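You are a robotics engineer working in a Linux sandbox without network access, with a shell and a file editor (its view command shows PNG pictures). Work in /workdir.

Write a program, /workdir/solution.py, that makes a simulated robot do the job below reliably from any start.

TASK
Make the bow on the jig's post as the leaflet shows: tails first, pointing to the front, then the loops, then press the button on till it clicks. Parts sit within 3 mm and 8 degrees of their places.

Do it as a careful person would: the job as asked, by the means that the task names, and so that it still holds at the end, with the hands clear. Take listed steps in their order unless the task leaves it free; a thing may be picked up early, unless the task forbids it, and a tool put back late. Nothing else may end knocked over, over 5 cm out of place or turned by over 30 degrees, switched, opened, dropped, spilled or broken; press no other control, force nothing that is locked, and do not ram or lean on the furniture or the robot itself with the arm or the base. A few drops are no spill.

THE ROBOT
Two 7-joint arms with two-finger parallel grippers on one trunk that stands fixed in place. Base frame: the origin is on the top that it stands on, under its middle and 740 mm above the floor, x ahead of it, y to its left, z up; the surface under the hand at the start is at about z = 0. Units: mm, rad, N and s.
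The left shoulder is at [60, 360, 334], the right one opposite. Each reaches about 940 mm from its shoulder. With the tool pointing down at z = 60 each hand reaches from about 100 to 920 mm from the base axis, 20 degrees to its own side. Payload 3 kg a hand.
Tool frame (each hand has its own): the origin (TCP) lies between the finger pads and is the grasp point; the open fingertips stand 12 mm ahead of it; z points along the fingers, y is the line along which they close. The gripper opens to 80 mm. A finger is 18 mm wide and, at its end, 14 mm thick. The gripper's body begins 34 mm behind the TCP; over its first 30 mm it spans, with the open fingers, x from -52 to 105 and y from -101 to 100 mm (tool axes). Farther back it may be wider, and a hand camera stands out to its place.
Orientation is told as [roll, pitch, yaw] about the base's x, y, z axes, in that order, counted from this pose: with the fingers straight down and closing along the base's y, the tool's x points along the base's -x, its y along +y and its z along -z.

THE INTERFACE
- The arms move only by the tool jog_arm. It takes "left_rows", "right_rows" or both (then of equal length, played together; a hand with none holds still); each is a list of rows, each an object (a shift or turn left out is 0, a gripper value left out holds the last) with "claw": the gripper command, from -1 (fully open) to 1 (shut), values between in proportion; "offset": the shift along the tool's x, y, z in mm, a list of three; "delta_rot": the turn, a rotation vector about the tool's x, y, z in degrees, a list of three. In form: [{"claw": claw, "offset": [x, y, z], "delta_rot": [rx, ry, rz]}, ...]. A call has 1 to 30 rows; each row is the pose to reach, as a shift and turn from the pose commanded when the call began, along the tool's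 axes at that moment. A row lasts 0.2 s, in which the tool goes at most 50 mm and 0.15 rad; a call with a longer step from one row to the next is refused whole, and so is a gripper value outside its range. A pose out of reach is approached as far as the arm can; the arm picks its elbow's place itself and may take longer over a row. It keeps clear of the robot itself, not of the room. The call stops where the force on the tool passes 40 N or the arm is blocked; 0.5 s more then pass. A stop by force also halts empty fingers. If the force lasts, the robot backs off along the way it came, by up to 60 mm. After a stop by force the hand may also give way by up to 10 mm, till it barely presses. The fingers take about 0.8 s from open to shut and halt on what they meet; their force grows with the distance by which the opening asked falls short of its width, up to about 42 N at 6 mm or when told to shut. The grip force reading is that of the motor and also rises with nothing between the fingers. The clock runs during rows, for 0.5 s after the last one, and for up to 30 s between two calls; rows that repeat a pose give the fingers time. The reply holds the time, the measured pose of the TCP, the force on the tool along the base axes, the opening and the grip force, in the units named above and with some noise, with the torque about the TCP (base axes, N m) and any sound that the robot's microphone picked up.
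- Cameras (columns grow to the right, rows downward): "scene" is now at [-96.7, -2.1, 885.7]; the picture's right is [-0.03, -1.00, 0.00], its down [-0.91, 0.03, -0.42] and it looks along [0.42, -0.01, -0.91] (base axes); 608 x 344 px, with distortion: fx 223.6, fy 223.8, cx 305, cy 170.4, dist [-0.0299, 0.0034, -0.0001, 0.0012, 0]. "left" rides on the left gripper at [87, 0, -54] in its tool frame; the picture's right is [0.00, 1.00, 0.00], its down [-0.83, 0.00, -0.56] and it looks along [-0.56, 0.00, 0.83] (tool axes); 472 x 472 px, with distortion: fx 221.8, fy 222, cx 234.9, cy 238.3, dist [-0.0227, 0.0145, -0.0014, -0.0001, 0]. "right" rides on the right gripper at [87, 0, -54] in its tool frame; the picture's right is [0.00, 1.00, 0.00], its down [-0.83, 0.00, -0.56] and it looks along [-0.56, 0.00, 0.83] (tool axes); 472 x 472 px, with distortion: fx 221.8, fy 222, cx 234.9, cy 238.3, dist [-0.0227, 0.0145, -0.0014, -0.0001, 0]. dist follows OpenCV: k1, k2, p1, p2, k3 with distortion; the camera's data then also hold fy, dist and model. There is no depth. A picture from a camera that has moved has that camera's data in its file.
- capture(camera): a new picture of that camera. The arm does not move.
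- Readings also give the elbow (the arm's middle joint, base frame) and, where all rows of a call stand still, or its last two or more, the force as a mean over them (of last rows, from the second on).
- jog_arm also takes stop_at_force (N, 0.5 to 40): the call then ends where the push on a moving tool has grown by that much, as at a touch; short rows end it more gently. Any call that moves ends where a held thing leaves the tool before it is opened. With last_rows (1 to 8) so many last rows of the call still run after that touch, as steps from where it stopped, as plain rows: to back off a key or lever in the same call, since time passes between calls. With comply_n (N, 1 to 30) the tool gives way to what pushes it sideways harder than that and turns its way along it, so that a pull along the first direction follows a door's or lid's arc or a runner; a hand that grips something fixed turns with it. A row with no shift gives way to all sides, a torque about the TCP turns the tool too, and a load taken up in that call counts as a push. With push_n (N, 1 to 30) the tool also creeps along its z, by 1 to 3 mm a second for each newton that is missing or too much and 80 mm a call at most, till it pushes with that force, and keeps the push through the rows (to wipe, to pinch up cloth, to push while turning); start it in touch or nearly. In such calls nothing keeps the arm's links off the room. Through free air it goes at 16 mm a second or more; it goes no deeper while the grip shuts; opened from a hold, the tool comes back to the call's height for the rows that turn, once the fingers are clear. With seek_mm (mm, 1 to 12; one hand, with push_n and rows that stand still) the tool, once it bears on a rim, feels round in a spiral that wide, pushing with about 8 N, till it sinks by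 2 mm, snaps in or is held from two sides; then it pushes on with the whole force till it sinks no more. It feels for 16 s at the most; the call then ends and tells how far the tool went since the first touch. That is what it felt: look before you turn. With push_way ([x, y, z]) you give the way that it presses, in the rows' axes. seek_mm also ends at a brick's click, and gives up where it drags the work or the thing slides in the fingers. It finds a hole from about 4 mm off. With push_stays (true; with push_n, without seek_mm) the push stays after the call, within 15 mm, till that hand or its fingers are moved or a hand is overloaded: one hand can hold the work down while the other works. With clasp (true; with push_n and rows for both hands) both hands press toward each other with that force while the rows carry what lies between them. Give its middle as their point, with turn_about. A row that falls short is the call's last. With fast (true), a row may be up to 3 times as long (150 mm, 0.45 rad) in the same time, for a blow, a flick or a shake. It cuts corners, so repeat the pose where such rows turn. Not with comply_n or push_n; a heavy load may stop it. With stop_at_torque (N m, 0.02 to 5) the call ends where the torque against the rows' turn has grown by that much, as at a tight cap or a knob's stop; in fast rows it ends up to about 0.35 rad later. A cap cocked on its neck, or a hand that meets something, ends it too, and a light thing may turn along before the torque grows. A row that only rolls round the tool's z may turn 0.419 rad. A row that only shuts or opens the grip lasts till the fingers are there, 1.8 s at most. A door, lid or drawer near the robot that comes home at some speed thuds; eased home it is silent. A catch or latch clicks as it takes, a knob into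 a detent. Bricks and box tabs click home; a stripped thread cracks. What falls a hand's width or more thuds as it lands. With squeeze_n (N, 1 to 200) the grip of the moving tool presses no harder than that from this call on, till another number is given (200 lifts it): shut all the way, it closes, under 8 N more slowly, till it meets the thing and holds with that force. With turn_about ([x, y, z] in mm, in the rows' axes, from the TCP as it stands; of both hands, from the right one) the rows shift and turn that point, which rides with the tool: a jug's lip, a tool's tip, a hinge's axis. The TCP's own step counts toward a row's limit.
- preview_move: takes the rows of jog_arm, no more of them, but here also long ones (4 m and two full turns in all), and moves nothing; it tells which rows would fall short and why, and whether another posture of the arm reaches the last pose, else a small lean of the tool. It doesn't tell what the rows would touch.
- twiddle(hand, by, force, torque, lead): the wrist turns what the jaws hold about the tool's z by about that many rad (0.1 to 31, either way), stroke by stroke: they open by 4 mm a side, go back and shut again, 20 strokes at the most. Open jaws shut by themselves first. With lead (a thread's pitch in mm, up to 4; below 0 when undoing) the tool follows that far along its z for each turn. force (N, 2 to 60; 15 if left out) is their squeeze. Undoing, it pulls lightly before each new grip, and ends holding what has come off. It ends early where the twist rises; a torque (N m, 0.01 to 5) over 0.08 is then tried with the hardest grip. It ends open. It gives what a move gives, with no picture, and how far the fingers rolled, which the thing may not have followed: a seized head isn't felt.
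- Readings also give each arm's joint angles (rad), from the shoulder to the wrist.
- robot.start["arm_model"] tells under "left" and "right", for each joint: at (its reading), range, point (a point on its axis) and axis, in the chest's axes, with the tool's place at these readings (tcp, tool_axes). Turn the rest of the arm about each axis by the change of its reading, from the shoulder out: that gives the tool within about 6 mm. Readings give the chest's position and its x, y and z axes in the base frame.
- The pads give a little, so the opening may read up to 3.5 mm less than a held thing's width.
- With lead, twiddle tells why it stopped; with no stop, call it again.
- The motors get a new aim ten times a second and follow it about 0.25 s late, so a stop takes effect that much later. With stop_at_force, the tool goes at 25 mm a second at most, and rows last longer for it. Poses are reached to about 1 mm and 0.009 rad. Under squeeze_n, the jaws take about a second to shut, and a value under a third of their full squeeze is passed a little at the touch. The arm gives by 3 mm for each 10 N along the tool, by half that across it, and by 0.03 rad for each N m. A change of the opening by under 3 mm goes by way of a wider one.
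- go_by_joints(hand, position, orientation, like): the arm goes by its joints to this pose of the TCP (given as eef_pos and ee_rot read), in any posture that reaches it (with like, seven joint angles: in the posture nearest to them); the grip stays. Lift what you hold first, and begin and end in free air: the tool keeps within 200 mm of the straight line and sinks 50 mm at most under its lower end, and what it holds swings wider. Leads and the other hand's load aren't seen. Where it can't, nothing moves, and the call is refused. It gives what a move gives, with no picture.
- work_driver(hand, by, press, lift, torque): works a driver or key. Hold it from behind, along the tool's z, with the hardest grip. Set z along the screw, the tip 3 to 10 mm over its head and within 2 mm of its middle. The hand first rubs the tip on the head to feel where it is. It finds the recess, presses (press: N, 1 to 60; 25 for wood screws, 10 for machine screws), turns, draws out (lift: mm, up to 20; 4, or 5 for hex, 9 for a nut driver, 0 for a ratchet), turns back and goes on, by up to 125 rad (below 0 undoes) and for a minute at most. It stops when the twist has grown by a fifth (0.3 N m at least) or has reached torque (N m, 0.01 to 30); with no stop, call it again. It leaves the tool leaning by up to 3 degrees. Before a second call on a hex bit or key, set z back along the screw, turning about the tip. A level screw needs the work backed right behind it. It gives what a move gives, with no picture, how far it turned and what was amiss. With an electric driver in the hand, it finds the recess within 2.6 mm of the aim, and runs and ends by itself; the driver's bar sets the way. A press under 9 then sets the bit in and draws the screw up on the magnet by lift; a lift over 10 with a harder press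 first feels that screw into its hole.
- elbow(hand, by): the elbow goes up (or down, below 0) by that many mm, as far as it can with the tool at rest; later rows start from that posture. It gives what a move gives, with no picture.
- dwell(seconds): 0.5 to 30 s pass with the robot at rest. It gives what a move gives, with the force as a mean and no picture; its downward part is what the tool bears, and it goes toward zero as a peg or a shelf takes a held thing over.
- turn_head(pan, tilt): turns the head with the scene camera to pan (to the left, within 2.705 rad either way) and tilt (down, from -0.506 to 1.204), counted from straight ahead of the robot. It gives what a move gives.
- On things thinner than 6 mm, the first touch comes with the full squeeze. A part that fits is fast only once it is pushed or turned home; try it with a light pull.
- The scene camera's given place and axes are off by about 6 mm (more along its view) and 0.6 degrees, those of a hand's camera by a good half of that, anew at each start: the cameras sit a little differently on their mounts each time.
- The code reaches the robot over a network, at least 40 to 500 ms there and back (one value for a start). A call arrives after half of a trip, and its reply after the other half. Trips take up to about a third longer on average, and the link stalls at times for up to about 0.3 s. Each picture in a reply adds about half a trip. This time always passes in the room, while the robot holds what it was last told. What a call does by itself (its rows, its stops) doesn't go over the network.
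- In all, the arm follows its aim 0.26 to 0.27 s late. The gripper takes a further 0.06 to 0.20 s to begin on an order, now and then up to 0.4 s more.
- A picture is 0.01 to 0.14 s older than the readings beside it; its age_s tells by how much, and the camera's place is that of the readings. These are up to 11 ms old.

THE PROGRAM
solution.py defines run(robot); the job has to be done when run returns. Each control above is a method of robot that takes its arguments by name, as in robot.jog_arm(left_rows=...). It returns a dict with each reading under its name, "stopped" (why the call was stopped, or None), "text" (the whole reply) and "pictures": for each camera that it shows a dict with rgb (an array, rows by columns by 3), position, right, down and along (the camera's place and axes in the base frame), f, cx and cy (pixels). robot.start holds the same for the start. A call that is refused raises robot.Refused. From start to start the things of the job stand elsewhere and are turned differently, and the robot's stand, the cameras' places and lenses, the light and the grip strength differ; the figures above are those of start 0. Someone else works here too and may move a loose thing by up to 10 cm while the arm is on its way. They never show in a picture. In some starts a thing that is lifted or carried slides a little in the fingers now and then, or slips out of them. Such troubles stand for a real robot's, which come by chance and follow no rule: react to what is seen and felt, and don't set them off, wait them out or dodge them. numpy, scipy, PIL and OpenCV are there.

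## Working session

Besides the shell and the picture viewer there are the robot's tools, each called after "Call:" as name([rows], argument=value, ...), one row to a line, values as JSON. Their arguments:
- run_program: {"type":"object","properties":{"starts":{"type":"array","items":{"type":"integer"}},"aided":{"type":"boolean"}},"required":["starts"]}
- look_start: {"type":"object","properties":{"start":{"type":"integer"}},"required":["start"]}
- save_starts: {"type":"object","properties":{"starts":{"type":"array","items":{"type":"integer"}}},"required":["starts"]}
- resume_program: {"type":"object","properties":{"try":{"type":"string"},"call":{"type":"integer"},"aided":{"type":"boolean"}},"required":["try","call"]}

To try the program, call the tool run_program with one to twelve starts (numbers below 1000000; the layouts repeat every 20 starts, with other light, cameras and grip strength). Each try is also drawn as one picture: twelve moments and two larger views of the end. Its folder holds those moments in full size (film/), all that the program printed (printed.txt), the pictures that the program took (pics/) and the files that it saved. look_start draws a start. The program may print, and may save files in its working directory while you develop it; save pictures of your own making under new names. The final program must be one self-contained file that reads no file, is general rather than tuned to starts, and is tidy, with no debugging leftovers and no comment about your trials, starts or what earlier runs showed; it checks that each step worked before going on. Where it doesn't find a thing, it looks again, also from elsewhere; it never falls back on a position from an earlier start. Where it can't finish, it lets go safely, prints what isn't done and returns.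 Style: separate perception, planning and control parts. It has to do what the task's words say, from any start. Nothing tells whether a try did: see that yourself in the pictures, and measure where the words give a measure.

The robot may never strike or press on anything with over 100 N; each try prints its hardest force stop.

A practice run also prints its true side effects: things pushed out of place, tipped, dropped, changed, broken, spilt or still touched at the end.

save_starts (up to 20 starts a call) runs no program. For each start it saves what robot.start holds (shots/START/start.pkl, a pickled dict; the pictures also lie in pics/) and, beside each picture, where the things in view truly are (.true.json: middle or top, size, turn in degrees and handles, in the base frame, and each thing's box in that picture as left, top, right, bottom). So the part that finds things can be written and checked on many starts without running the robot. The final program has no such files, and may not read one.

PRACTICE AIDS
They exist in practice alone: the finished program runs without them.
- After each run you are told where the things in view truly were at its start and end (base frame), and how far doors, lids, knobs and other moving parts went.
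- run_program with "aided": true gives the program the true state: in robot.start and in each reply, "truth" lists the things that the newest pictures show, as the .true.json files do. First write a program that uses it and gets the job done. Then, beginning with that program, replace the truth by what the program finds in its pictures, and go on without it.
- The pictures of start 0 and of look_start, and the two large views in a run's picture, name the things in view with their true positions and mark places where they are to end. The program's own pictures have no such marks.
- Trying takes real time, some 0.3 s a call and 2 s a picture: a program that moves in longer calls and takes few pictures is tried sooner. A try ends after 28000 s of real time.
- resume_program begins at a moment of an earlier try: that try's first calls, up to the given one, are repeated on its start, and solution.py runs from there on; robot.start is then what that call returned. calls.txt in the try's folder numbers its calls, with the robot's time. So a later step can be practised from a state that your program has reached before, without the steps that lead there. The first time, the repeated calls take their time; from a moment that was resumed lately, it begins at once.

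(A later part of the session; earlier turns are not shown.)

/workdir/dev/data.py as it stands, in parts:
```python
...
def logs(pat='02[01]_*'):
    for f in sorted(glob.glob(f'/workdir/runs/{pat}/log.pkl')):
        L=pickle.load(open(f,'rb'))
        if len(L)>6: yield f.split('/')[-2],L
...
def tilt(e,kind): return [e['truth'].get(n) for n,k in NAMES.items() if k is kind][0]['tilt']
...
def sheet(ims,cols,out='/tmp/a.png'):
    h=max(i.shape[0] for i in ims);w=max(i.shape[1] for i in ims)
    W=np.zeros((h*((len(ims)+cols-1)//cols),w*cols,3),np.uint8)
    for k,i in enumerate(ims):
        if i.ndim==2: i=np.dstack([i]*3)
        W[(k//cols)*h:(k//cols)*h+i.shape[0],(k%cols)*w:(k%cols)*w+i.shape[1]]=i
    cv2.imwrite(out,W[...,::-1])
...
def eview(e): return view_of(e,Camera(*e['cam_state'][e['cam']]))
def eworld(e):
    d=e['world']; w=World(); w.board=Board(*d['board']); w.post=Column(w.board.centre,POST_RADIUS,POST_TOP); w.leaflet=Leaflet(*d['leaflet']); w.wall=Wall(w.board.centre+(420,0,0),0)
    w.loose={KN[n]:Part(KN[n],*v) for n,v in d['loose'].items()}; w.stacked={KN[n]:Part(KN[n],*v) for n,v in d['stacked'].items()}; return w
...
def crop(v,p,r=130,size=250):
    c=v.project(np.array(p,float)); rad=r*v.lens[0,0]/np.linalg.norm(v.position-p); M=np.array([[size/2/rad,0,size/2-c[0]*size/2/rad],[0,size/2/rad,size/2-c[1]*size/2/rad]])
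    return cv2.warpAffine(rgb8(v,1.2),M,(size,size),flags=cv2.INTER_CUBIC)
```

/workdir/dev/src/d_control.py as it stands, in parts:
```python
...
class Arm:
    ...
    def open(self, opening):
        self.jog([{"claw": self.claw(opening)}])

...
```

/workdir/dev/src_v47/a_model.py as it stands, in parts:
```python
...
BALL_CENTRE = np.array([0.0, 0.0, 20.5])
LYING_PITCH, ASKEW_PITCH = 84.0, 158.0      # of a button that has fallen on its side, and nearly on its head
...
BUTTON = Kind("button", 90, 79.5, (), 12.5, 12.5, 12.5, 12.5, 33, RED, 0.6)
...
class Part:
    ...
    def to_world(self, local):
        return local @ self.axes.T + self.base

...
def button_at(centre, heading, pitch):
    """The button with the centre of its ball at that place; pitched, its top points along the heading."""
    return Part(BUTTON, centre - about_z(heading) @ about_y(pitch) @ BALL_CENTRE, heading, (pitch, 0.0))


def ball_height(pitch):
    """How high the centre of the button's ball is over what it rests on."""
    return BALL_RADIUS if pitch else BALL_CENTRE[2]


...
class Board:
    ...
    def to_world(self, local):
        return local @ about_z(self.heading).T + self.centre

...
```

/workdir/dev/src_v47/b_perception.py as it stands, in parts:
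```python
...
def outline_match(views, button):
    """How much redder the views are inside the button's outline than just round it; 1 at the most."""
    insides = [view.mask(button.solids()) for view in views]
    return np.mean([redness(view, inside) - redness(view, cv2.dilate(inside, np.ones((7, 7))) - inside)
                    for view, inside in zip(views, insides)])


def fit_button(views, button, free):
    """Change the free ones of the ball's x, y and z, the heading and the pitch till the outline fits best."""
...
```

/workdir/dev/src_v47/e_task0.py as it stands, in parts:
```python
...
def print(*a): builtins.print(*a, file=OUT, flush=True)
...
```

```bash
cd /workdir; cat dev/src/a_model.py; cat /tmp/b11.py; cat dev/rig_flip.py
```

```text
"""Make the layered bow: stack its ribbon parts on the jig's post and press the button on.

The file has five parts: models of the things and the hand, perception, planning, control,
and the task that ties them together. Lengths are in mm and angles in degrees; a heading is
counted from the base's x towards its y.
"""
import contextlib
import heapq
import itertools
import math
from dataclasses import dataclass, replace
from functools import cached_property, lru_cache
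from typing import NamedTuple

import cv2
import numpy as np
from scipy.spatial.transform import Rotation

# ======================================================================================
# Models
# ======================================================================================

SIDES = {"left": 1, "right": -1}
SHOULDERS = {"left": np.array([60.0, 360.0, 334.0]), "right": np.array([60.0, -360.0, 334.0])}
FINGERS_DOWN = np.diag([-1.0, 1.0, -1.0])

OPEN = 80.0             # widest opening of the fingers
RED, GREEN, WHITE, TAN, BARE = range(5)
HUB_RADIUS, HUB_HEIGHT = 11.0, 12.0
POST_RADIUS, POST_SHOULDER, POST_TOP = 4.0, 77.0, 91.0
STEM_RADIUS, BALL_RADIUS = 10.5, 12.5       # the button is a ball on a short stem
BALL_CENTRE = np.array([0.0, 0.0, 20.5])
LYING_PITCH, ASKEW_PITCH = 84.0, 158.0      # of a button that has fallen on its side, and nearly on its head


def first(results):
    """The first of the results that is not None; the later ones are not worked out."""
    return next((result for result in results if result is not None), None)


def wrap(angle, period=360.0):
    """The equivalent angle nearest to zero."""
    return (angle + period / 2) % period - period / 2


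def heading_of(vector):
    return math.degrees(math.atan2(vector[1], vector[0]))


def about_z(angle):
    c, s = math.cos(math.radians(angle)), math.sin(math.radians(angle))
    return np.array([[c, -s, 0.0], [s, c, 0.0], [0.0, 0.0, 1.0]])


def about_x(angle):
    c, s = math.cos(math.radians(angle)), math.sin(math.radians(angle))
    return np.array([[1.0, 0.0, 0.0], [0.0, c, -s], [0.0, s, c]])


def about_y(angle):
    c, s = math.cos(math.radians(angle)), math.sin(math.radians(angle))
    return np.array([[c, 0.0, s], [0.0, 1.0, 0.0], [-s, 0.0, c]])


def unit(vector):
    return vector / np.linalg.norm(vector)


def at_height(point, z):
    return np.array([point[0], point[1], z], float)


def grid(*axes):
    """All combinations of the given coordinates, one to a row."""
    return np.stack(np.meshgrid(*axes, indexing="ij"), -1).reshape(-1, len(axes)).astype(float)


def span(low, high, step):
    """Evenly spread values from low to high, at most a step apart."""
    return np.linspace(low, high, max(2, math.ceil(abs(high - low) / step) + 1))


def flat_distance(points, centre):
    return np.hypot(points[..., 0] - centre[0], points[..., 1] - centre[1])


def banded_print(along, across):
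    """The ink at each place on a ribbon: along it from the hub's axis, and across it as if unpinched."""
    return np.where(np.abs(across) < 11, GREEN, RED)


def snowflake_print(along, across):
    red = np.abs(across) > 23.6
    for x, y, turn in ((20, 0, 6), (48.5, -25.5, 30), (48.5, 25.5, 30), (79, 0, 47)):
        radius, bearing = np.hypot(along - x, across - y), np.degrees(np.arctan2(across - y, along - x)) - turn
        feathered = (np.abs(wrap(bearing, 90)) < 22.5) & (radius > 8)
        red |= (radius < 15.5) & (radius * np.abs(np.radians(wrap(bearing, 45))) < np.where(feathered, 2, 0.9))
    return np.where(red, RED, TAN)


def striped_print(along, across):
    stripe = np.searchsorted([17, 24.5, 42], (along + 0.93 * across - 5.25) % 61.5)
    return np.where((stripe % 2 == 0) | (np.abs(across) > 24), RED, WHITE)


def dotted_print(along, across):
    dots = ((20, 0), (33.3, 15), (48, 0), (62, 15), (77.8, 0))
    red = np.any([np.hypot((along - x) / 6.8, (np.abs(across) - y) / 8) < 1 for x, y in dots], axis=0)
    return np.where(red, RED, GREEN)


def lime_print(along, across):
    stripe = np.searchsorted([15.25, 24, 33, 41.75], along + 0.73 * across)
    return np.where(np.abs(across) > 18, RED, np.array([WHITE, GREEN, RED, GREEN, WHITE])[stripe])


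@dataclass(frozen=True)
class Kind:
    """One part of the kit: its place in the bow as the leaflet shows it, its shape and its looks."""

    name: str
    heading: float      # in the finished bow, from the jig's own
    seat: float         # height of its underside in the finished bow
    bands: tuple        # directions in which ribbon leaves the hub, from the part's heading
    reach: float        # length of a band from the hub's axis
    half_width: float
    knee: float         # distance at which a band has its full width
    crest: float        # distance at which a band has its full height
    height: float
    hub_ink: int
    least_likeness: float   # below this correlation with its pattern, a thing is not this part
    printed: object = None
    arch: tuple = ()    # height of a band's face at the STATIONS of its length
    notch: float = 0.0
    STATIONS = (0, 0.3, 0.65, 0.78, 0.87, 0.95, 1)

    @property
    def is_loops(self):
        return self.bands == (0, 180)

    @property
    def period(self):
        """The turn after which the part looks the same."""
        return 180.0 if self.is_loops else 360.0

    def band_half_width(self, along):
        return np.interp(along, [HUB_RADIUS, self.knee], [4.5, self.half_width])

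    def band_top(self, along):
        return np.interp(along, [HUB_RADIUS, self.crest], [7.0, self.height])

    def band_face(self, along):
        return np.interp((along - HUB_RADIUS) / (self.reach - HUB_RADIUS), self.STATIONS, self.arch)


LOOP_ARCH = (6, 16.5, 26.2, 27.5, 26.7, 24, 18)
TAILS = Kind("tails", 0, 19, (152, 208), 125, 25, 60, 40, 8, RED, 0.78, banded_print,
             (6.5, 6.5, 5.6, 4.5, 3, 2, 1.5), 13)
SNOWFLAKE = Kind("snowflake loops", -60, 31, (0, 180), 100, 25, 56, 76, 30, TAN, 0.44, snowflake_print, LOOP_ARCH)
STRIPED = Kind("striped loops", 60, 43, (0, 180), 100, 25, 56, 76, 30, RED, 0.64, striped_print, LOOP_ARCH)
DOTTED = Kind("dotted loops", 0, 55, (0, 180), 90, 25, 50, 68, 30, GREEN, 0.6, dotted_print, LOOP_ARCH)
LIME = Kind("lime loops", 90, 67, (0, 180), 55, 19, 31, 39, 40, GREEN, 0.56, lime_print, (6, 22, 36, 37, 36, 34, 26))
BUTTON = Kind("button", 90, 79.5, (), 12.5, 12.5, 12.5, 12.5, 33, RED, 0.6)
RECIPE = (TAILS, SNOWFLAKE, STRIPED, DOTTED, LIME, BUTTON)


def ball_points(count):
    """Points spread evenly over the button's ball."""
    return BALL_CENTRE + np.array([about_z(137.5 * index) @ (math.sqrt(1 - z * z), 0, z)
                                   for index, z in enumerate(np.linspace(-1, 1, count))]) * BALL_RADIUS


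@lru_cache(maxsize=None)
def solids_of(kind):
    """A part as convex solids, each given by its corners."""
    radius = HUB_RADIUS + 0.7 if kind.bands else STEM_RADIUS
    rim = np.array([about_z(turn) @ (radius, 0, 0) for turn in range(0, 360, 20)])
    if kind is BUTTON:
        return [np.vstack([rim, rim + BALL_CENTRE]), ball_points(200)]
    stations = (HUB_RADIUS, kind.knee, kind.crest, kind.reach)
    corners = np.array([(along, side * kind.band_half_width(along), level * kind.band_top(along))
                        for along, side, level in itertools.product(stations, (-1, 1), (0, 1))])
    return [np.vstack([rim, rim + (0, 0, HUB_HEIGHT)]), *(corners @ about_z(band).T for band in kind.bands)]


@dataclass(frozen=True, eq=False)
class Part:
    """A part as it lies; base is the middle of its hub's underside, and tilt is its pitch and roll."""

    kind: Kind
    base: np.ndarray
    heading: float
    tilt: tuple = (0.0, 0.0)

    @cached_property
    def axes(self):
        return about_z(self.heading) @ about_y(self.tilt[0]) @ about_x(self.tilt[1])

    @property
    def on_table(self):
        return bool(self.base[2] == 0) and not any(self.tilt)

    @property
    def is_toppled(self):
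        return self.kind is BUTTON and any(self.tilt)

    @property
    def is_round(self):
        """Whether it is the same in any heading, as the button is when it stands on either end."""
        return self.kind is BUTTON and self.tilt[0] % 180 == 0

    def is_near(self, other):
        turn = 0 if self.is_round else wrap(self.heading - other.heading, self.kind.period)
        return self.on_table == other.on_table and np.linalg.norm(self.base - other.base) < 8 and abs(turn) < 5

    def to_world(self, local):
        return local @ self.axes.T + self.base

    def levelled(self):
        return Part(self.kind, at_height(self.base, 0), self.heading)

    def rolled_back(self, limit):
        """The part turned about its hub's middle till it is rolled by no more than the limit."""
        part, middle = replace(self, tilt=(self.tilt[0], np.clip(self.tilt[1], -limit, limit))), (0, 0, HUB_HEIGHT / 2)
        return replace(part, base=self.base + (self.axes - part.axes) @ middle)

    def bands_top(self, points, margin, profile=Kind.band_top):
        """Height of the ribbon under each point, the ribbon being widened by the margin."""
        kind, top = self.kind, np.full(points.shape[:-1], -np.inf)
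        floor = self.base[2] - (points - self.base)[..., :2] @ self.axes[:2, 2] / self.axes[2, 2]
        for band in kind.bands:
            local = (points - self.base) @ about_z(self.heading + band)
            along, across = local[..., 0], np.abs(local[..., 1])
            inside = ((along > HUB_RADIUS - 1) & (along < kind.reach + margin)
                      & (across < kind.band_half_width(along) + 1.1 * margin))
            top = np.where(inside, floor + profile(kind, along + margin), top)
        return top

    def top(self, points, margin):
        hub_top = self.base[2] + (HUB_HEIGHT if self.kind.bands else self.kind.height)
        on_hub = flat_distance(points, self.base) < HUB_RADIUS + 1.5 + margin
        return np.maximum(self.bands_top(points, margin), np.where(on_hub, hub_top, -np.inf))

    def solids(self):
        return [self.to_world(solid) for solid in solids_of(self.kind)]

    def underside(self):
        points = [grid([-9, 0, 9], [-9, 0, 9], [0])]
        for band in self.kind.bands:
            strip = grid(span(20, self.kind.reach, 10), span(-1, 1, 0.4), [0])
            strip[:, 1] *= self.kind.band_half_width(strip[:, 0])
            points.append(strip @ about_z(band).T)
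        return self.to_world(np.vstack(points))


def button_at(centre, heading, pitch):
    """The button with the centre of its ball at that place; pitched, its top points along the heading."""
    return Part(BUTTON, centre - about_z(heading) @ about_y(pitch) @ BALL_CENTRE, heading, (pitch, 0.0))


def ball_height(pitch):
    """How high the centre of the button's ball is over what it rests on."""
    return BALL_RADIUS if pitch else BALL_CENTRE[2]


@dataclass(frozen=True, eq=False)
class Column:
    """An upright cylinder: the post, an arm's base or the head's mast."""

    centre: np.ndarray
    radius: float
    height: float

    def top(self, points, margin):
        inside = flat_distance(points, self.centre) < self.radius + margin
        return np.where(inside, self.height, -np.inf)


@dataclass(frozen=True, eq=False)
class Board:
    """The jig's board, placed by the foot of its post; a tab at each side screws it down."""

    centre: np.ndarray
    heading: float
    FRONT, BACK, HALF_WIDTH, HEIGHT = -125.0, 90.0, 130.0, 18.0
    TAB_LENGTH, TAB_HALF_WIDTH, TAB_HEIGHT = 24.0, 12.0, 6.0

    def to_world(self, local):
        return local @ about_z(self.heading).T + self.centre

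    def solids(self):
        return [self.to_world(grid([self.FRONT, self.BACK], [-self.HALF_WIDTH, self.HALF_WIDTH], [0, self.HEIGHT]))]

    def top(self, points, margin):
        local = (points - self.centre) @ about_z(self.heading)
        back, beside = local[..., 0], np.abs(local[..., 1]) - self.HALF_WIDTH - margin
        on_board = (back > self.FRONT - margin) & (back < self.BACK + margin) & (beside < 0)
        on_tab = (np.abs(back) < self.TAB_HALF_WIDTH + margin) & (beside < self.TAB_LENGTH)
        return np.select([on_board, on_tab], [self.HEIGHT, self.TAB_HEIGHT], -np.inf)


@dataclass(frozen=True, eq=False)
class Leaflet:
    """The leaflet leans back from its foot, towards its heading."""

    foot: np.ndarray
    heading: float
    HALF_WIDTH, HEIGHT, DEPTH, RISE = 210.0, 265.0, 195.0, math.tan(math.radians(60))

    def to_world(self, local):
        return local @ about_z(self.heading).T + self.foot

    def solids(self):
        section = ((0, 0), (self.HEIGHT / self.RISE, self.HEIGHT), (self.DEPTH, 0))
        return [self.to_world(np.array([(x, side * self.HALF_WIDTH, z) for x, z in section for side in (-1, 1)]))]

    def top(self, points, margin):
        local = (points - self.foot) @ about_z(self.heading)
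        back = local[..., 0] + margin
        inside = ((back > 0) & (back < self.DEPTH + 2 * margin)
                  & (np.abs(local[..., 1]) < self.HALF_WIDTH + margin))
        return np.where(inside, np.minimum(4 + back * self.RISE, self.HEIGHT), -np.inf)


@dataclass(frozen=True, eq=False)
class Wall:
    """The wall behind the table: it stands on that point, across that heading."""

    foot: np.ndarray
    heading: float

    def distance(self, points):
        return (self.foot - points) @ about_z(self.heading)[:, 0]

    def top(self, points, margin):
        return np.where(self.distance(points) < margin, np.inf, -np.inf)


@dataclass(frozen=True, eq=False)
class Pose:
    """A hand's pose. The hand's body leans towards the yaw, which is not wrapped."""

    tcp: np.ndarray
    yaw: float
    lean: float
    roll: float = 0.0

    @staticmethod
    def from_axes(tcp, axes):
        roll, lean, yaw = Rotation.from_matrix(axes @ FINGERS_DOWN).as_euler("xyz", degrees=True)
        return Pose(tcp, yaw, lean, roll)

    @staticmethod
    def putting(tool_point, place, yaw, lean):
        """The pose in which a point given in the tool's frame lies at that place."""
        return Pose(place - Pose(place, yaw, lean).axes @ tool_point, yaw, lean)

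    @cached_property
    def axes(self):
        return about_z(self.yaw) @ about_y(self.lean) @ about_x(self.roll) @ FINGERS_DOWN

    @property
    def wrist(self):
        return self.to_world(np.array([0.0, 0.0, -207.0]))

    def to_world(self, local):
        return local @ self.axes.T + self.tcp

    def to_tool(self, points):
        return (points - self.tcp) @ self.axes

    def shifted(self, x=0.0, y=0.0, z=0.0):
        return replace(self, tcp=self.tcp + (x, y, z))

    def towards(self, other, share):
        return Pose(self.tcp + share * (other.tcp - self.tcp),
                    self.yaw + share * (other.yaw - self.yaw),
                    self.lean + share * (other.lean - self.lean),
                    self.roll + share * (other.roll - self.roll))


def hand_blocks(opening):
    """The hand as boxes in the tool's frame, each as its ranges of x, y and z."""
    blocks = [((-18, 18), (-96, 96), (-42, -34)), ((-22, 22), (-102, 102), (-62, -42)),
              ((-28, 28), (-102, 102), (-112, -62)), ((-52, -27), (-17, 17), (-83, -46)),
              ((82, 108), (-20, 20), (-84, -50)), ((100, 113), (-20, 20), (-78, -62)),
              ((30, 82), (-10, 10), (-98, -72)), ((-28, 28), (-104, 104), (-160, -112)),
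              ((-52, 52), (-52, 52), (-285, -112))]
    for side in (-1, 1):
        blocks += [((-9, 9), (side * opening / 2, side * (opening / 2 + 14)), (-6, 12)),
                   ((-10, 10), (side * (opening / 2 + 3), side * (opening / 2 + 21)), (-18, -6)),
                   ((-11, 11), (side * (opening / 2 + 10), side * (opening / 2 + 27)), (-34, -18))]
    return blocks


@lru_cache(maxsize=None)
def hand_points(opening, step):
    """Points on the hand's surface; they lie farther apart far from the fingers."""
    clouds = []
    for block in hand_blocks(opening):
        spacing = step * (0.6 if block[2][0] > -35 else 1 if block[2][1] > -60 else 2.5)
        cloud = grid(*(span(low, high, spacing) for low, high in block))
        clouds.append(cloud[((cloud == cloud.min(0)) | (cloud == cloud.max(0))).any(1)])
    return np.vstack(clouds)


class World:
    """What is known of the things on the table."""

    def __init__(self):
        self.board = self.post = self.leaflet = self.wall = None
        self.loose = {}
        self.stacked = {}
        self.first_places = []      # where the parts lay at first, and so where there is table

    def seated(self, kind, turn=0.0, lift=0.0):
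        """A part of that kind in its place on the post, or so much turned from it and above it."""
        return Part(kind, at_height(self.post.centre, kind.seat + lift), self.board.heading + kind.heading + turn)

    def stack(self, part):
        self.stacked[part.kind] = part
        self.loose.pop(part.kind, None)

    def turn_needed(self, part):
        return wrap(self.seated(part.kind).heading - part.heading, part.kind.period)

    @property
    def fixtures(self):
        return [thing for thing in (self.post, self.leaflet, self.wall) if thing]

    @property
    def tall_things(self):
        return [*self.fixtures, *self.stacked.values()]

    def others(self, kind):
        parts = [*self.loose.values(), *self.stacked.values()]
        return [part for part in parts if part.kind is not kind]


exec(open('/workdir/dev/data.py').read())
import collections; C=collections.Counter(); n=0
for pat in ('038_start14[137]','045*','043*','041*','037*'):
  for name,L in logs(pat):
    for i,e in enumerate(L):
        if 'recheck:butt' in e['tag'] and e['truth'].get('red bow button'):
            n+=1
            if n%2!=int(sys.argv[1]): continue
            v=eview(e); w=eworld(e); T=e['truth']['red bow button']; b=w.loose[BUTTON]
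            t=time.time(); p=find_from_close(v,w,b).get(BUTTON); t=time.time()-t
            cl=lambda a: 0 if a<30 else 84 if a<120 else 158 if a<170 else 180
            C[cl(T['tilt']),cl(b.tilt[0]),p and cl(p.tilt[0])]+=1
            if T['tilt']>120: print(name[-3:],i,T['tilt'],cl(b.tilt[0]),'->',p and ((p.to_world(np.array([0,0,16.5]))-T['centre']).round(),round(p.heading),round(p.tilt[0]),'m%.2f'%outline_match([v],p)),'t%.0f'%t,flush=True)
print('(true, guess, found)',dict(C))

def rig(spy):
    """DEV: topple the button several times."""
    import random
    global ATTEMPTS
    ATTEMPTS = 24
    rng = random.Random(int(abs(spy.start['left_eef_pos'][0]) * 10)); count = [0]; carry = Builder.carry
    def rigged_carry(self, arm, plan):
        if plan.onto_post and plan.part.kind is BUTTON and count[0] < RIG_TOPPLES:
            count[0] += 1; arm.rise(HOVER); p = arm.pose
            to = p.tcp + rng.uniform(0, RIG_TOWARDS) * (at_height(self.world.post.centre, p.tcp[2] + 60) - p.tcp)
            for _ in range(8):
                q = Pose(to + (0, 0, 20), p.yaw + rng.uniform(-90, 90), p.lean + (42 if p.lean < 16 else -48))
                if strain(arm.side, q) < 60 and arm_fits(self.world, arm.side, q) and self.pilot.go(arm, q, self.hold.load): break
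            arm.open(45); arm.jog([{'claw': 1.0}]); tr('RIG toppled')
            return False
        return carry(self, arm, plan)
    Builder.carry = rigged_carry
    if RIG_ONLY_BUTTON:
        def build(self): self.scout.survey(); self.add(BUTTON)
        Builder.build = build
RIG_TOPPLES=2; RIG_TOWARDS=0.25; RIG_ONLY_BUTTON=False
_rg = righting_grasps; FLIPPED = [False]
def righting_grasps():
    if FLIPPED[0]: return _rg()
    return [FallenGrasp(t, l, tuple(BALL_CENTRE), 25, 0, pitch_left=168) for t, l in ((0, -116), (180, 136))]
_pd = Builder.put_down
def _pd2(self, arm, goal):
    if goal.kind is BUTTON and goal.tilt[0] > 160: FLIPPED[0] = True; tr('RIG flipped')
    return _pd(self, arm, goal)
Builder.put_down = _pd2
_act = Link.act; YMIN = [0]
def _act2(self, control, **k):
    r = _act(self, control, **k)
    if r['right_elbow'][1] < min(YMIN[0], -450): YMIN[0] = r['right_elbow'][1]; tr('ELBOW', control, r['right_elbow'], r['right_joint angles'], STACK[-2:])
    return r
Link.act = _act2
```

```bash
cd /workdir; cat dev/data.py; cat dev/spy.py | head -90; grep -nE "recheck|RIG|plans|approach|find_again" runs/048_start153/trace.txt | tail -50 | cut -c1-220
```

```text
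import pickle, glob, sys, re, time, json
SRC='/workdir/dev/src/'
for f in ('a_model.py','b_perception.py','c_plan.py'):
    try: exec(compile(open(SRC+f).read(),f,'exec'))
    except FileNotFoundError: pass
NAMES = {"banded ribbon tails": TAILS, "snowflake ribbon loops": SNOWFLAKE, "red striped ribbon loops": STRIPED,
         "dotted ribbon loops": DOTTED, "small lime ribbon loops": LIME, "red bow button": BUTTON}
def logs(pat='02[01]_*'):
    for f in sorted(glob.glob(f'/workdir/runs/{pat}/log.pkl')):
        L=pickle.load(open(f,'rb'))
        if len(L)>6: yield f.split('/')[-2],L
def truth(e,kind):
    T=e['truth']; t=[T.get(n) for n,k in NAMES.items() if k is kind][0]
    if t is None: return None
    h=t['yaw']+(90 if kind is TAILS else 0)
    p=at_height(t['centre'],t['centre'][2]-t['size'][2]/2)+(about_z(h)@(56,0,0) if kind is TAILS else 0)
    if p[2]<3: p[2]=0
    return Part(kind,p,h)
def tilt(e,kind): return [e['truth'].get(n) for n,k in NAMES.items() if k is kind][0]['tilt']
def kind_of(e): return next((k for k in RECIPE if e['tag'].endswith(k.name)),None)
def pose_of(e):
    c=e['cam'];R=e['read']; _,lean,yaw=np.degrees(R[c+'_ee_rot']); return Pose(np.array(R[c+'_eef_pos']),yaw,lean)
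def sheet(ims,cols,out='/tmp/a.png'):
    h=max(i.shape[0] for i in ims);w=max(i.shape[1] for i in ims)
    W=np.zeros((h*((len(ims)+cols-1)//cols),w*cols,3),np.uint8)
    for k,i in enumerate(ims):
        if i.ndim==2: i=np.dstack([i]*3)
        W[(k//cols)*h:(k//cols)*h+i.shape[0],(k%cols)*w:(k%cols)*w+i.shape[1]]=i
    cv2.imwrite(out,W[...,::-1])
np.set_printoptions(precision=2,suppress=True,linewidth=200)
def tool_of(e): return Rotation.from_euler('xyz',e['read'][e['cam']+'_ee_rot']).as_matrix()@FINGERS_DOWN

def view_of(e,cam):
    c=e['cam']
    if c=='scene': return View(e['pic'],cam)
    return View(e['pic'],cam,np.array(e['read'][c+'_eef_pos'],float),tool_of(e),e['read'][c+'_grip_width'])
def draw(im,uv,col=(0,255,255),sc=1,off=(0,0)):
    for p in uv.reshape(-1,2):
        if np.all(np.abs(p)<1900): cv2.circle(im,tuple(np.round(((p-off+.5)*sc-.5)*16).astype(int)),12,col,-1,cv2.LINE_AA,4)
import os
CAMS=pickle.load(open('/workdir/dev/cams.pkl','rb')) if os.path.exists('/workdir/dev/cams.pkl') else {}
def cam_of(name,L,c):
    if (name,c) not in CAMS:
        cam=Camera(CAMERA_MOUNT); vs=[view_of(e,cam) for e in L if e['cam']==c and e['tag'] in('start','survey')][:2]
        CAMS[name,c]=(find_mount(vs) if c!='scene' else None,find_wood(vs[-1])); pickle.dump(CAMS,open('/workdir/dev/cams.pkl','wb'))
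    return Camera(*CAMS[name,c])
def vw(name,L,e): return view_of(e,cam_of(name,L,e['cam']))
def rgb8(v,g=1): return np.clip((v.rgb-4)*g,0,255).astype(np.uint8)
def inkpic(m): return np.clip(m@np.array([[255,0,0],[0,220,0],[255,255,255],[60,90,255]]),0,255).astype(np.uint8)
def world_of(L):
    T=L[-1]['seen']; w=World(); p=at_height(T['green bow back']['centre'],0); w.board=Board(p,0); w.post=Column(p,POST_RADIUS,POST_TOP)
    t=[e for e in L if e['tag']=='survey'][-1]['seen']['bow leaflet']; w.leaflet=Leaflet(at_height(t['centre'],0)-about_z(t['yaw']+90)@(96,0,0),t['yaw']+90); return w
def err(p,t): return np.r_[p.base-t.base,wrap(p.heading-t.heading,p.kind.period)*bool(p.kind.bands)]
def staged(name,L):
    """yield (entry, world as known before it)"""
    w=world_of(L); rng=np.random.default_rng(0)
    for e in L:
        if e['tag']=='survey':
            for k in RECIPE:
                p=truth(e,k)
                if p: w.loose[k]=replace(p,base=p.base+(*rng.normal(0,2,2),0),heading=p.heading+rng.normal())
    for e in L[:50]:
        k=kind_of(e)
        if k is None: continue
        yield e,w
        if e['tag'].startswith('seated'): w.stacked[k]=truth(e,k); del w.loose[k]
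        if e['tag'].startswith(('hover','lost','put')):
            for k in w.loose:
                p=truth(e,k)
                if p and (np.linalg.norm(p.base-w.loose[k].base)>10 or abs(err(p,w.loose[k])[3])>5): w.loose[k]=p
KN={k.name:k for k in RECIPE}
def eview(e): return view_of(e,Camera(*e['cam_state'][e['cam']]))
def eworld(e):
    d=e['world']; w=World(); w.board=Board(*d['board']); w.post=Column(w.board.centre,POST_RADIUS,POST_TOP); w.leaflet=Leaflet(*d['leaflet']); w.wall=Wall(w.board.centre+(420,0,0),0)
    w.loose={KN[n]:Part(KN[n],*v) for n,v in d['loose'].items()}; w.stacked={KN[n]:Part(KN[n],*v) for n,v in d['stacked'].items()}; return w
def inspections(pat):
    for name,L in logs(pat):
        i=0
        while i<len(L)-1:
            e=L[i]
            if 'inspect:' in e['tag'] and L[i+1]['tag']==e['tag']:
                k=[k for k in RECIPE if e['tag'].endswith(k.name[:4])][0]; yield name,i,k,L[i:i+2]; i+=2
            else: i+=1
def crop(v,p,r=130,size=250):
    c=v.project(np.array(p,float)); rad=r*v.lens[0,0]/np.linalg.norm(v.position-p); M=np.array([[size/2/rad,0,size/2-c[0]*size/2/rad],[0,size/2/rad,size/2-c[1]*size/2/rad]])
    return cv2.warpAffine(rgb8(v,1.2),M,(size,size),flags=cv2.INTER_CUBIC)


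# ---------------------------------------------------------------- DEV ONLY
import pickle, time, builtins, functools, traceback
LOG = []
OUT = open('trace.txt', 'w')
def tr(*a): builtins.print('  ' * DEPTH[0], *a, file=OUT, flush=True, sep=' ')
def say(*a): builtins.print(*a); tr(*a)
DEPTH = [0]; STACK = []; SPY = [None]; NOTES = []
NAMES = {"banded ribbon tails": TAILS, "snowflake ribbon loops": SNOWFLAKE, "red striped ribbon loops": STRIPED,
         "dotted ribbon loops": DOTTED, "small lime ribbon loops": LIME, "red bow button": BUTTON}
np.set_printoptions(precision=1, suppress=True, linewidth=200)
class Spy:
    def __init__(s, robot):
        s.r = robot; s.start = robot.start; s.Refused = robot.Refused; s.T = {}; s.last = robot.start; s.n = 0; s.note(robot.start); s.world = None
        for c, p in robot.start.get('pictures', {}).items(): LOG.append(dict(tag='start', cam=c, pic=p, read={k: v for k, v in s.last.items() if k not in ('pictures',)}, truth=dict(s.T)))
    def note(s, r):
        for t in r.get('truth', []): s.T[t['name']] = t
    def __getattr__(s, name):
        def f(**k):
            s.n += 1
            r = getattr(s.r, name)(**k); s.note(r)
            if 'left_eef_pos' in r: s.last = r
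            if name == 'capture':
                tr(f'pic {len(LOG)} {k["camera"]} call {s.n}')
                LOG.append(dict(tag=' '.join(STACK[-3:]), cam=k['camera'], pic=r['pictures'][k['camera']], read={k: v for k, v in s.last.items() if k not in ('pictures', 'arm_model')}, truth={t['name']: t for t in r.get('truth', [])}, seen=dict(s.T), world=plain_world(), cam_state=cam_state()))
            if name == 'preview_move' and 'every row' not in r['text']: tr('preview:', r['text'].replace('\n', ' ').split('(row')[-1][:120])
            if name != 'preview_move' and r.get('stopped') and 'as much as was asked' not in r['stopped']:
                tr('STOP', s.n, r['stopped'][:150]); NOTES.append('slip' if 'left the tool' in r['stopped'] else 'STOP')
            if 'heard' in r['text']: tr([l for l in r['text'].splitlines() if 'heard' in l])
            if 'seek_mm' in k: tr('SEEK', r['text'][:300].replace('\n', ' ')); NOTES.append('seek')
            if name in ('elbow', 'go_by_joints'): tr(name, k['hand'], r[k['hand'] + '_joint angles']); NOTES.extend(['untwist'] * (name != 'elbow'))
            return r
        return f
    def raw(s, kind): return [s.T.get(n) for n, k in NAMES.items() if k is kind][0]
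    def part(s, kind):
        t = s.raw(kind)
        if t is None: return None
        h = t['yaw'] + (90 if kind is TAILS else 0)
        p = at_height(t['centre'], t['centre'][2] - t['size'][2] / 2) + (about_z(h) @ (56, 0, 0) if kind is TAILS else 0)
        if p[2] < 3: p[2] = 0
        return Part(kind, p, h)
BUILDER = [None]
_init = Builder.__init__
def _keep(self, robot): _init(self, robot); BUILDER[0] = self
Builder.__init__ = _keep
def plain_world():
    w = BUILDER[0].world; P = lambda d: {k.name: (p.base, p.heading, tuple(p.tilt)) for k, p in d.items()}
    return dict(board=w.board and (w.board.centre, w.board.heading), leaflet=w.leaflet and (w.leaflet.foot, w.leaflet.heading), loose=P(w.loose), stacked=P(w.stacked))
def cam_state(): return {s: (a.camera.mount, a.camera.wood) for s, a in BUILDER[0].arms.items()}
def brief(x, truth=False):
    if isinstance(x, Part):
        s = f'{x.kind.name[:4]}{x.base} h{x.heading:.0f}' + (f' t{np.array(x.tilt)}' if any(x.tilt) else '')
        t = SPY[0].part(x.kind) if truth else None
        if t: s += f' ERR{np.r_[x.base - t.base, wrap(x.heading - t.heading, x.kind.period) * bool(x.kind.bands)]} tilt{SPY[0].raw(x.kind)["tilt"]}'
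        return s
    if isinstance(x, Kind): return x.name[:4]
    if isinstance(x, Plan): return f'Plan({x.side} {x.grasp.twist}/{x.grasp.lean} w{x.grasp.width} {"post" if x.onto_post else "SHIFT"} {brief(x.goal)} c{x.cost:.0f})'
    if isinstance(x, Pose): return f'Pose{np.round([*x.tcp, x.yaw, x.lean, x.roll])}'
    if isinstance(x, Arm): return x.side
    if isinstance(x, Board): return f'Board{x.centre} {x.heading:.1f}'
    if isinstance(x, Leaflet): return f'Leaflet{x.foot} {x.heading:.1f}'
    if isinstance(x, Wall): return f'Wall{x.foot}'
    if isinstance(x, dict): return '{' + ', '.join(brief(v, truth) for v in x.values()) + '}'
    if isinstance(x, (float, np.floating)): return f'{x:.1f}'
    if isinstance(x, np.ndarray): return str(x) if x.size < 7 else '..'
    if isinstance(x, (list, tuple)): return '[' + ' '.join(brief(v, truth) for v in x[:6]) + ']' if x and isinstance(x[0], (Kind, Part)) else '..'
    if isinstance(x, (str, bool, int, np.bool_)) or x is None: return str(x)
    return '.'
def traced(f, enter=True, only_false=False):
    @functools.wraps(f)
    def g(*a, **k):
        head = f.__name__ + '(' + ' '.join(b for b in map(brief, a) if b.strip('.')) + ')'
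        if enter: tr('>', head, f'call {SPY[0].n}')
        DEPTH[0] += enter; STACK.append(f.__name__ + ''.join(':' + brief(v)[:4] for v in a if isinstance(v, (Kind, Part)))); t = time.process_time()
        try: r = f(*a, **k)
        finally: DEPTH[0] -= enter; STACK.pop()
        dt = time.process_time() - t
        if not (only_false and r) and (r is not None or not enter): tr('<' if enter else '=', f.__name__ if enter else head, '->', brief(r, True), f'cpu {dt:.0f}' if dt > 3 else '')
        if f.__name__ in ('recover', 'put_back', 'slide') or f.__name__ == 'find_again' and 'recover' not in str(STACK): NOTES.append(f.__name__)
        if f.__name__ in ('go', 'lower_to', 'take', 'thread') and not r:
            NOTES.extend(['!' + f.__name__] * (f.__name__ != 'go' or a[1].opening > 10))
            if f.__name__ == 'go': tr('   at', brief(a[1].pose), a[1].reading('joint angles'))
        return r
    return g
for cls in (Scout, Builder):
    for n, f in list(vars(cls).items()):
        if callable(f) and not n.startswith('_') and n not in ('scene_views', 'views_of', 'faults', 'view_from', 'build', 'carry_out', 'let_go'): setattr(cls, n, traced(f))
Pilot.go = traced(Pilot.go, False, True)
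_fd = traced(Arm.feel_down, False)
357:     < recheck -> butt[524.4 -80.8  33. ] h0 t[180.   0.] ERR[-6.6  1.2 33.  -0. ] tilt90 
358:   > approach(butt[524.4 -80.8  33. ] h0 t[180.   0.]) call 314
361:     > recheck(right butt[524.4 -80.8  33. ] h0 t[180.   0.]) call 316
363:     < recheck -> butt[547.2 -83.9  10.4] h174 t[84.  0.] ERR[16.2 -1.9 10.4  0. ] tilt90 cpu 4
364:   > approach(butt[547.2 -83.9  10.4] h174 t[84.  0.]) call 317
367:     > recheck(right butt[547.2 -83.9  10.4] h174 t[84.  0.]) call 319
369:     < recheck -> butt[524.9 -80.8  33. ] h0 t[180.   0.] ERR[-6.1  1.2 33.  -0. ] tilt90 
370:   > approach(butt[524.9 -80.8  33. ] h0 t[180.   0.]) call 320
373:     > recheck(right butt[524.9 -80.8  33. ] h0 t[180.   0.]) call 322
375:     < recheck -> butt[547.2 -83.9  10.4] h174 t[84.  0.] ERR[16.2 -1.9 10.4  0. ] tilt90 cpu 3
376:   > approach(butt[547.2 -83.9  10.4] h174 t[84.  0.]) call 323
379:     > recheck(right butt[547.2 -83.9  10.4] h174 t[84.  0.]) call 325
381:     < recheck -> butt[524.9 -80.8  33. ] h0 t[180.   0.] ERR[-6.1  1.2 33.  -0. ] tilt90 
382:   > approach(butt[524.9 -80.8  33. ] h0 t[180.   0.]) call 326
385:     > recheck(right butt[524.9 -80.8  33. ] h0 t[180.   0.]) call 328
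387:     < recheck -> butt[547.2 -83.9  10.4] h174 t[84.  0.] ERR[16.2 -1.9 10.4  0. ] tilt90 
388:   > approach(butt[547.2 -83.9  10.4] h174 t[84.  0.]) call 329
391:     > recheck(right butt[547.2 -83.9  10.4] h174 t[84.  0.]) call 331
393:     < recheck -> butt[524.9 -80.8  33. ] h0 t[180.   0.] ERR[-6.1  1.2 33.  -0. ] tilt90 cpu 3
394:   > approach(butt[524.9 -80.8  33. ] h0 t[180.   0.]) call 332
397:     > recheck(right butt[524.9 -80.8  33. ] h0 t[180.   0.]) call 334
399:     < recheck -> butt[547.7 -84.4  10.4] h174 t[84.  0.] ERR[16.7 -2.4 10.4  0. ] tilt90 cpu 3
400:   > approach(butt[547.7 -84.4  10.4] h174 t[84.  0.]) call 335
403:     > recheck(right butt[547.7 -84.4  10.4] h174 t[84.  0.]) call 337
405:     < recheck -> butt[524.9 -81.3  33. ] h0 t[180.   0.] ERR[-6.1  0.7 33.  -0. ] tilt90 cpu 3
406:   > approach(butt[524.9 -81.3  33. ] h0 t[180.   0.]) call 338
409:     > recheck(right butt[524.9 -81.3  33. ] h0 t[180.   0.]) call 340
411:     < recheck -> butt[547.2 -83.9  10.4] h174 t[84.  0.] ERR[16.2 -1.9 10.4  0. ] tilt90 cpu 3
412:   > approach(butt[547.2 -83.9  10.4] h174 t[84.  0.]) call 341
415:     > recheck(right butt[547.2 -83.9  10.4] h174 t[84.  0.]) call 343
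417:     < recheck -> butt[524.9 -80.8  33. ] h0 t[180.   0.] ERR[-6.1  1.2 33.  -0. ] tilt90 
418:   > approach(butt[524.9 -80.8  33. ] h0 t[180.   0.]) call 344
421:     > recheck(right butt[524.9 -80.8  33. ] h0 t[180.   0.]) call 346
423:     < recheck -> butt[547.2 -83.9  10.4] h174 t[84.  0.] ERR[16.2 -1.9 10.4  0. ] tilt90 cpu 3
424:   > approach(butt[547.2 -83.9  10.4] h174 t[84.  0.]) call 347
427:     > recheck(right butt[547.2 -83.9  10.4] h174 t[84.  0.]) call 349
429:     < recheck -> butt[524.9 -80.8  33. ] h0 t[180.   0.] ERR[-6.1  1.2 33.  -0. ] tilt90 cpu 3
430:   > approach(butt[524.9 -80.8  33. ] h0 t[180.   0.]) call 350
433:     > recheck(right butt[524.9 -80.8  33. ] h0 t[180.   0.]) call 352
435:     < recheck -> butt[547.1 -85.   10.4] h171 t[84.  0.] ERR[16.1 -3.  10.4  0. ] tilt90 cpu 3
436:   > approach(butt[547.1 -85.   10.4] h171 t[84.  0.]) call 353
439:     > recheck(right butt[547.1 -85.   10.4] h171 t[84.  0.]) call 355
441:     < recheck -> butt[524.9 -80.8  33. ] h0 t[180.   0.] ERR[-6.1  1.2 33.  -0. ] tilt90 
442:   > approach(butt[524.9 -80.8  33. ] h0 t[180.   0.]) call 356
445:     > recheck(right butt[524.9 -80.8  33. ] h0 t[180.   0.]) call 358
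447:     < recheck -> butt[547.2 -83.9  10.4] h174 t[84.  0.] ERR[16.2 -1.9 10.4  0. ] tilt90 cpu 4
448:   > approach(butt[547.2 -83.9  10.4] h174 t[84.  0.]) call 359
451:     > recheck(right butt[547.2 -83.9  10.4] h174 t[84.  0.]) call 361
453:     < recheck -> butt[524.9 -80.8  33. ] h0 t[180.   0.] ERR[-6.1  1.2 33.  -0. ] tilt90 
459: true turns [-1, 0, 0, 0, 0] calls 364 recover find_again find_again find_again find_again recover STOP !go
```

```bash
cd /workdir; cat > /tmp/b12.py <<'EOF'
exec(open('/workdir/dev/data.py').read())
ims=[]
for name,L in logs('048_start153'):
    idx=[i for i,e in enumerate(L) if 'recheck:butt' in e['tag']]
    for i in idx[-4:-2]:
        e=L[i]; v=eview(e); w=eworld(e); b=w.loose[BUTTON]; T=e['truth']['red bow button']
        guess=b; views=[v]
        floor = guess.to_world(BALL_CENTRE) - (0, 0, ball_height(guess.tilt[0]))
        ways = {(0, 0), (0, 180), (guess.heading, guess.tilt[0]), *itertools.product(range(0, 360, 45), (LYING_PITCH, ASKEW_PITCH))}
        fits = [fit_button(views, button_at(floor + (0, 0, ball_height(pitch)), heading, pitch), (1, 1, 0, 0, 0)) for heading, pitch in ways]
        print(i,'guess',b.tilt,b.heading,T, v.position)
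        for f in sorted(fits,key=lambda f:-outline_match(views,f))[:8]: print('  ',f.to_world(BALL_CENTRE),round(f.heading),f.tilt,'%.3f'%outline_match(views,f))
        ims.append(crop(v,T['centre'],50,400))
sheet(ims,2)
EOF
timeout 300 python3 /tmp/b12.py
```

```text
66 guess (180, 0.0) 0 {'name': 'red bow button', 'centre': [531.0, -82.0, 13.0], 'size': [25.0, 25.0, 33.0], 'yaw': 77.0, 'tilt': 90, 'foot_top_z': [-2.0, 27.0]} [ 550.93 -178.56   73.7 ]
   [527.42 -82.8   12.5 ] 180 (np.float64(84.0), 0.0) 0.837
   [537.92 -83.3   12.5 ] 0 (np.float64(84.0), 0.0) 0.704
   [526.92 -83.3   12.5 ] 225 (np.float64(84.0), 0.0) 0.681
   [526.42 -80.8   12.5 ] 135 (np.float64(84.0), 0.0) 0.658
   [526.42 -82.3   12.5 ] 270 (np.float64(84.0), 0.0) 0.597
   [532.42 -85.3   12.5 ] 315 (np.float64(84.0), 0.0) 0.562
   [536.92 -79.3   12.5 ] 45 (np.float64(84.0), 0.0) 0.544
   [536.92 -98.3   12.5 ] 45 (np.float64(158.0), 0.0) 0.506
67 guess (np.float64(84.0), 0.0) 171.0 {'name': 'red bow button', 'centre': [531.0, -82.0, 13.0], 'size': [25.0, 25.0, 33.0], 'yaw': 77.0, 'tilt': 90, 'foot_top_z': [-2.0, 27.0]} [430.09 -65.8   93.95]
   [524.92 -80.8   12.5 ] 0 (np.float64(158.0), 0.0) 0.855
   [524.92 -81.3   12.5 ] 180 (np.float64(158.0), 0.0) 0.810
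   [524.92 -80.8   12.5 ] 135 (np.float64(158.0), 0.0) 0.808
   [524.92 -81.3   12.5 ] 0 (np.float64(180.0), 0.0) 0.792
   [525.92 -81.3   12.5 ] 171 (np.float64(84.0), 0.0) 0.782
   [524.92 -79.8   12.5 ] 45 (np.float64(158.0), 0.0) 0.765
   [524.42 -79.8   12.5 ] 90 (np.float64(158.0), 0.0) 0.744
   [539.92 -83.3   12.5 ] 0 (np.float64(84.0), 0.0) 0.718
```

View /tmp/a.png

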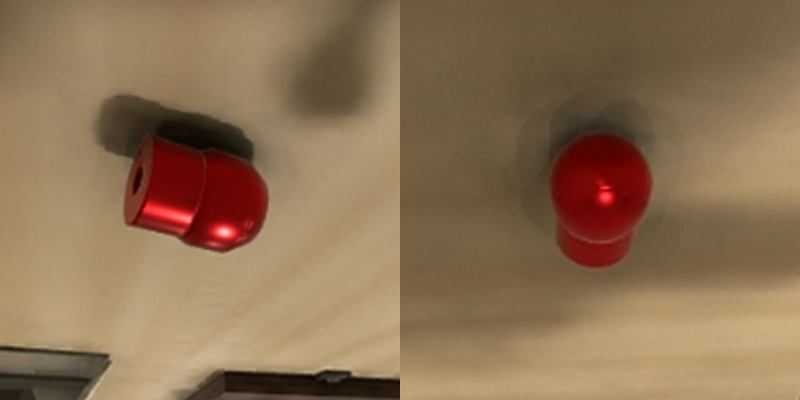

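```bash
cd /workdir; for d in runs/048*; do echo $d; grep -E -B3 -A3 "ELBOW|was blocked" $d/trace.txt | cut -c1-200 | head -40; done
```

```text
runs/048_start141
   < put_down -> True 
   > find_again(butt [555.8  80.4  21.2]) call 269
     > inspect(butt [555.8  80.4   0. ]) call 269
       ELBOW jog_arm [-2.4, -464.8, 635.8] [0.716, -0.592, -0.456, 2.562, -0.279, 1.14, 0.243] ['inspect:butt', 'go']
       pic 47 left call 274
       ELBOW jog_arm [-22.8, -466.1, 630.3] [0.578, -0.62, -0.55, 2.56, -0.337, 1.148, 0.286] ['inspect:butt', 'go']
       elbow right [0.197, -0.538, -0.208, 2.571, -0.115, 1.101, 0.098]
       pic 48 left call 280
       = find_resting(butt [555.8  80.4   0. ]) -> butt[549.4  89.9  10.4] h315 t[84.  0.] ERR[-10.6  10.9  10.4   0. ] tilt90 cpu 13
--
   < put_down -> True 
   > find_again(butt [549.4  89.9   0. ]) call 297
     > inspect(butt [549.4  89.9   0. ]) call 297
       ELBOW jog_arm [5.2, -485.0, 629.0] [0.829, -0.628, -0.559, 2.56, -0.347, 1.154, 0.295] ['inspect:butt', 'go']
       elbow right [0.504, -0.55, -0.271, 2.571, -0.155, 1.11, 0.129]
       pic 50 left call 303
       pic 51 left call 308
runs/048_start153
   > carry(right Plan(right 0/-39 w25.0 SHIFT butt[ 451.2 -135.3    0.2] h120 t[7. 0.] c11)) call 248
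   < carry -> True 
   > put_down(right butt[ 451.2 -135.3    0.2] h120 t[7. 0.]) call 251
     ELBOW jog_arm [302.8, -451.8, 534.9] [-0.59, 0.728, 0.853, 2.454, -0.005, 0.374, -1.906] ['put_down:butt', 'feel_down']
     = feel_down(right Pose[ 451. -134.   26.  120.  -32.    0.] 4 3) -> -0.1 
     ELBOW jog_arm [255.3, -453.2, 577.8] [-0.785, 0.578, 1.084, 2.503, 0.075, 0.508, -1.89] ['add:butt', 'put_down:butt']
   < put_down -> True 
   > find_again(butt [ 451.2 -135.3    0.2]) call 255
     > inspect(butt [ 451.2 -135.3    0. ]) call 255
--
       pic 69 right call 362
     < recheck -> butt[524.9 -80.8  33. ] h0 t[180.   0.] ERR[-6.1  1.2 33.  -0. ] tilt90 
 > withdraw() call 362
   STOP 364 stopped in row 9 (right hand): the arm was blocked (forearm on something outside); the commanded pose is now the measured one
   ELBOW jog_arm [72.2, -512.0, 621.4] [1.211, -0.599, -0.913, 2.637, -0.623, 0.925, 0.606] ['withdraw', 'go']
   = go(right Pose[ 431. -280.  340.   12.    0.    0.]) -> False 
      at Pose[ 447. -243.  266.    9.   -4.   -0.] [1.211, -0.599, -0.913, 2.637, -0.623, 0.925, 0.606]
 true turns [-1, 0, 0, 0, 0] calls 364 recover find_again find_again find_again find_again recover STOP !go
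runs/048_start161
     > find_dropped(butt [406.6 -47.6  91.5]) call 294
       > find_again(butt [406.6 -47.6  91.5]) call 294
         > inspect(butt [406.6 -47.6   0. ]) call 294
           ELBOW jog_arm [-18.9, -478.0, 629.5] [0.632, -0.642, -0.611, 2.552, -0.384, 1.171, 0.323] ['inspect:butt', 'go']
           elbow right [0.356, -0.56, -0.368, 2.562, -0.216, 1.122, 0.178]
           pic 49 left call 300
           pic 50 right call 305
runs/048_start162
```

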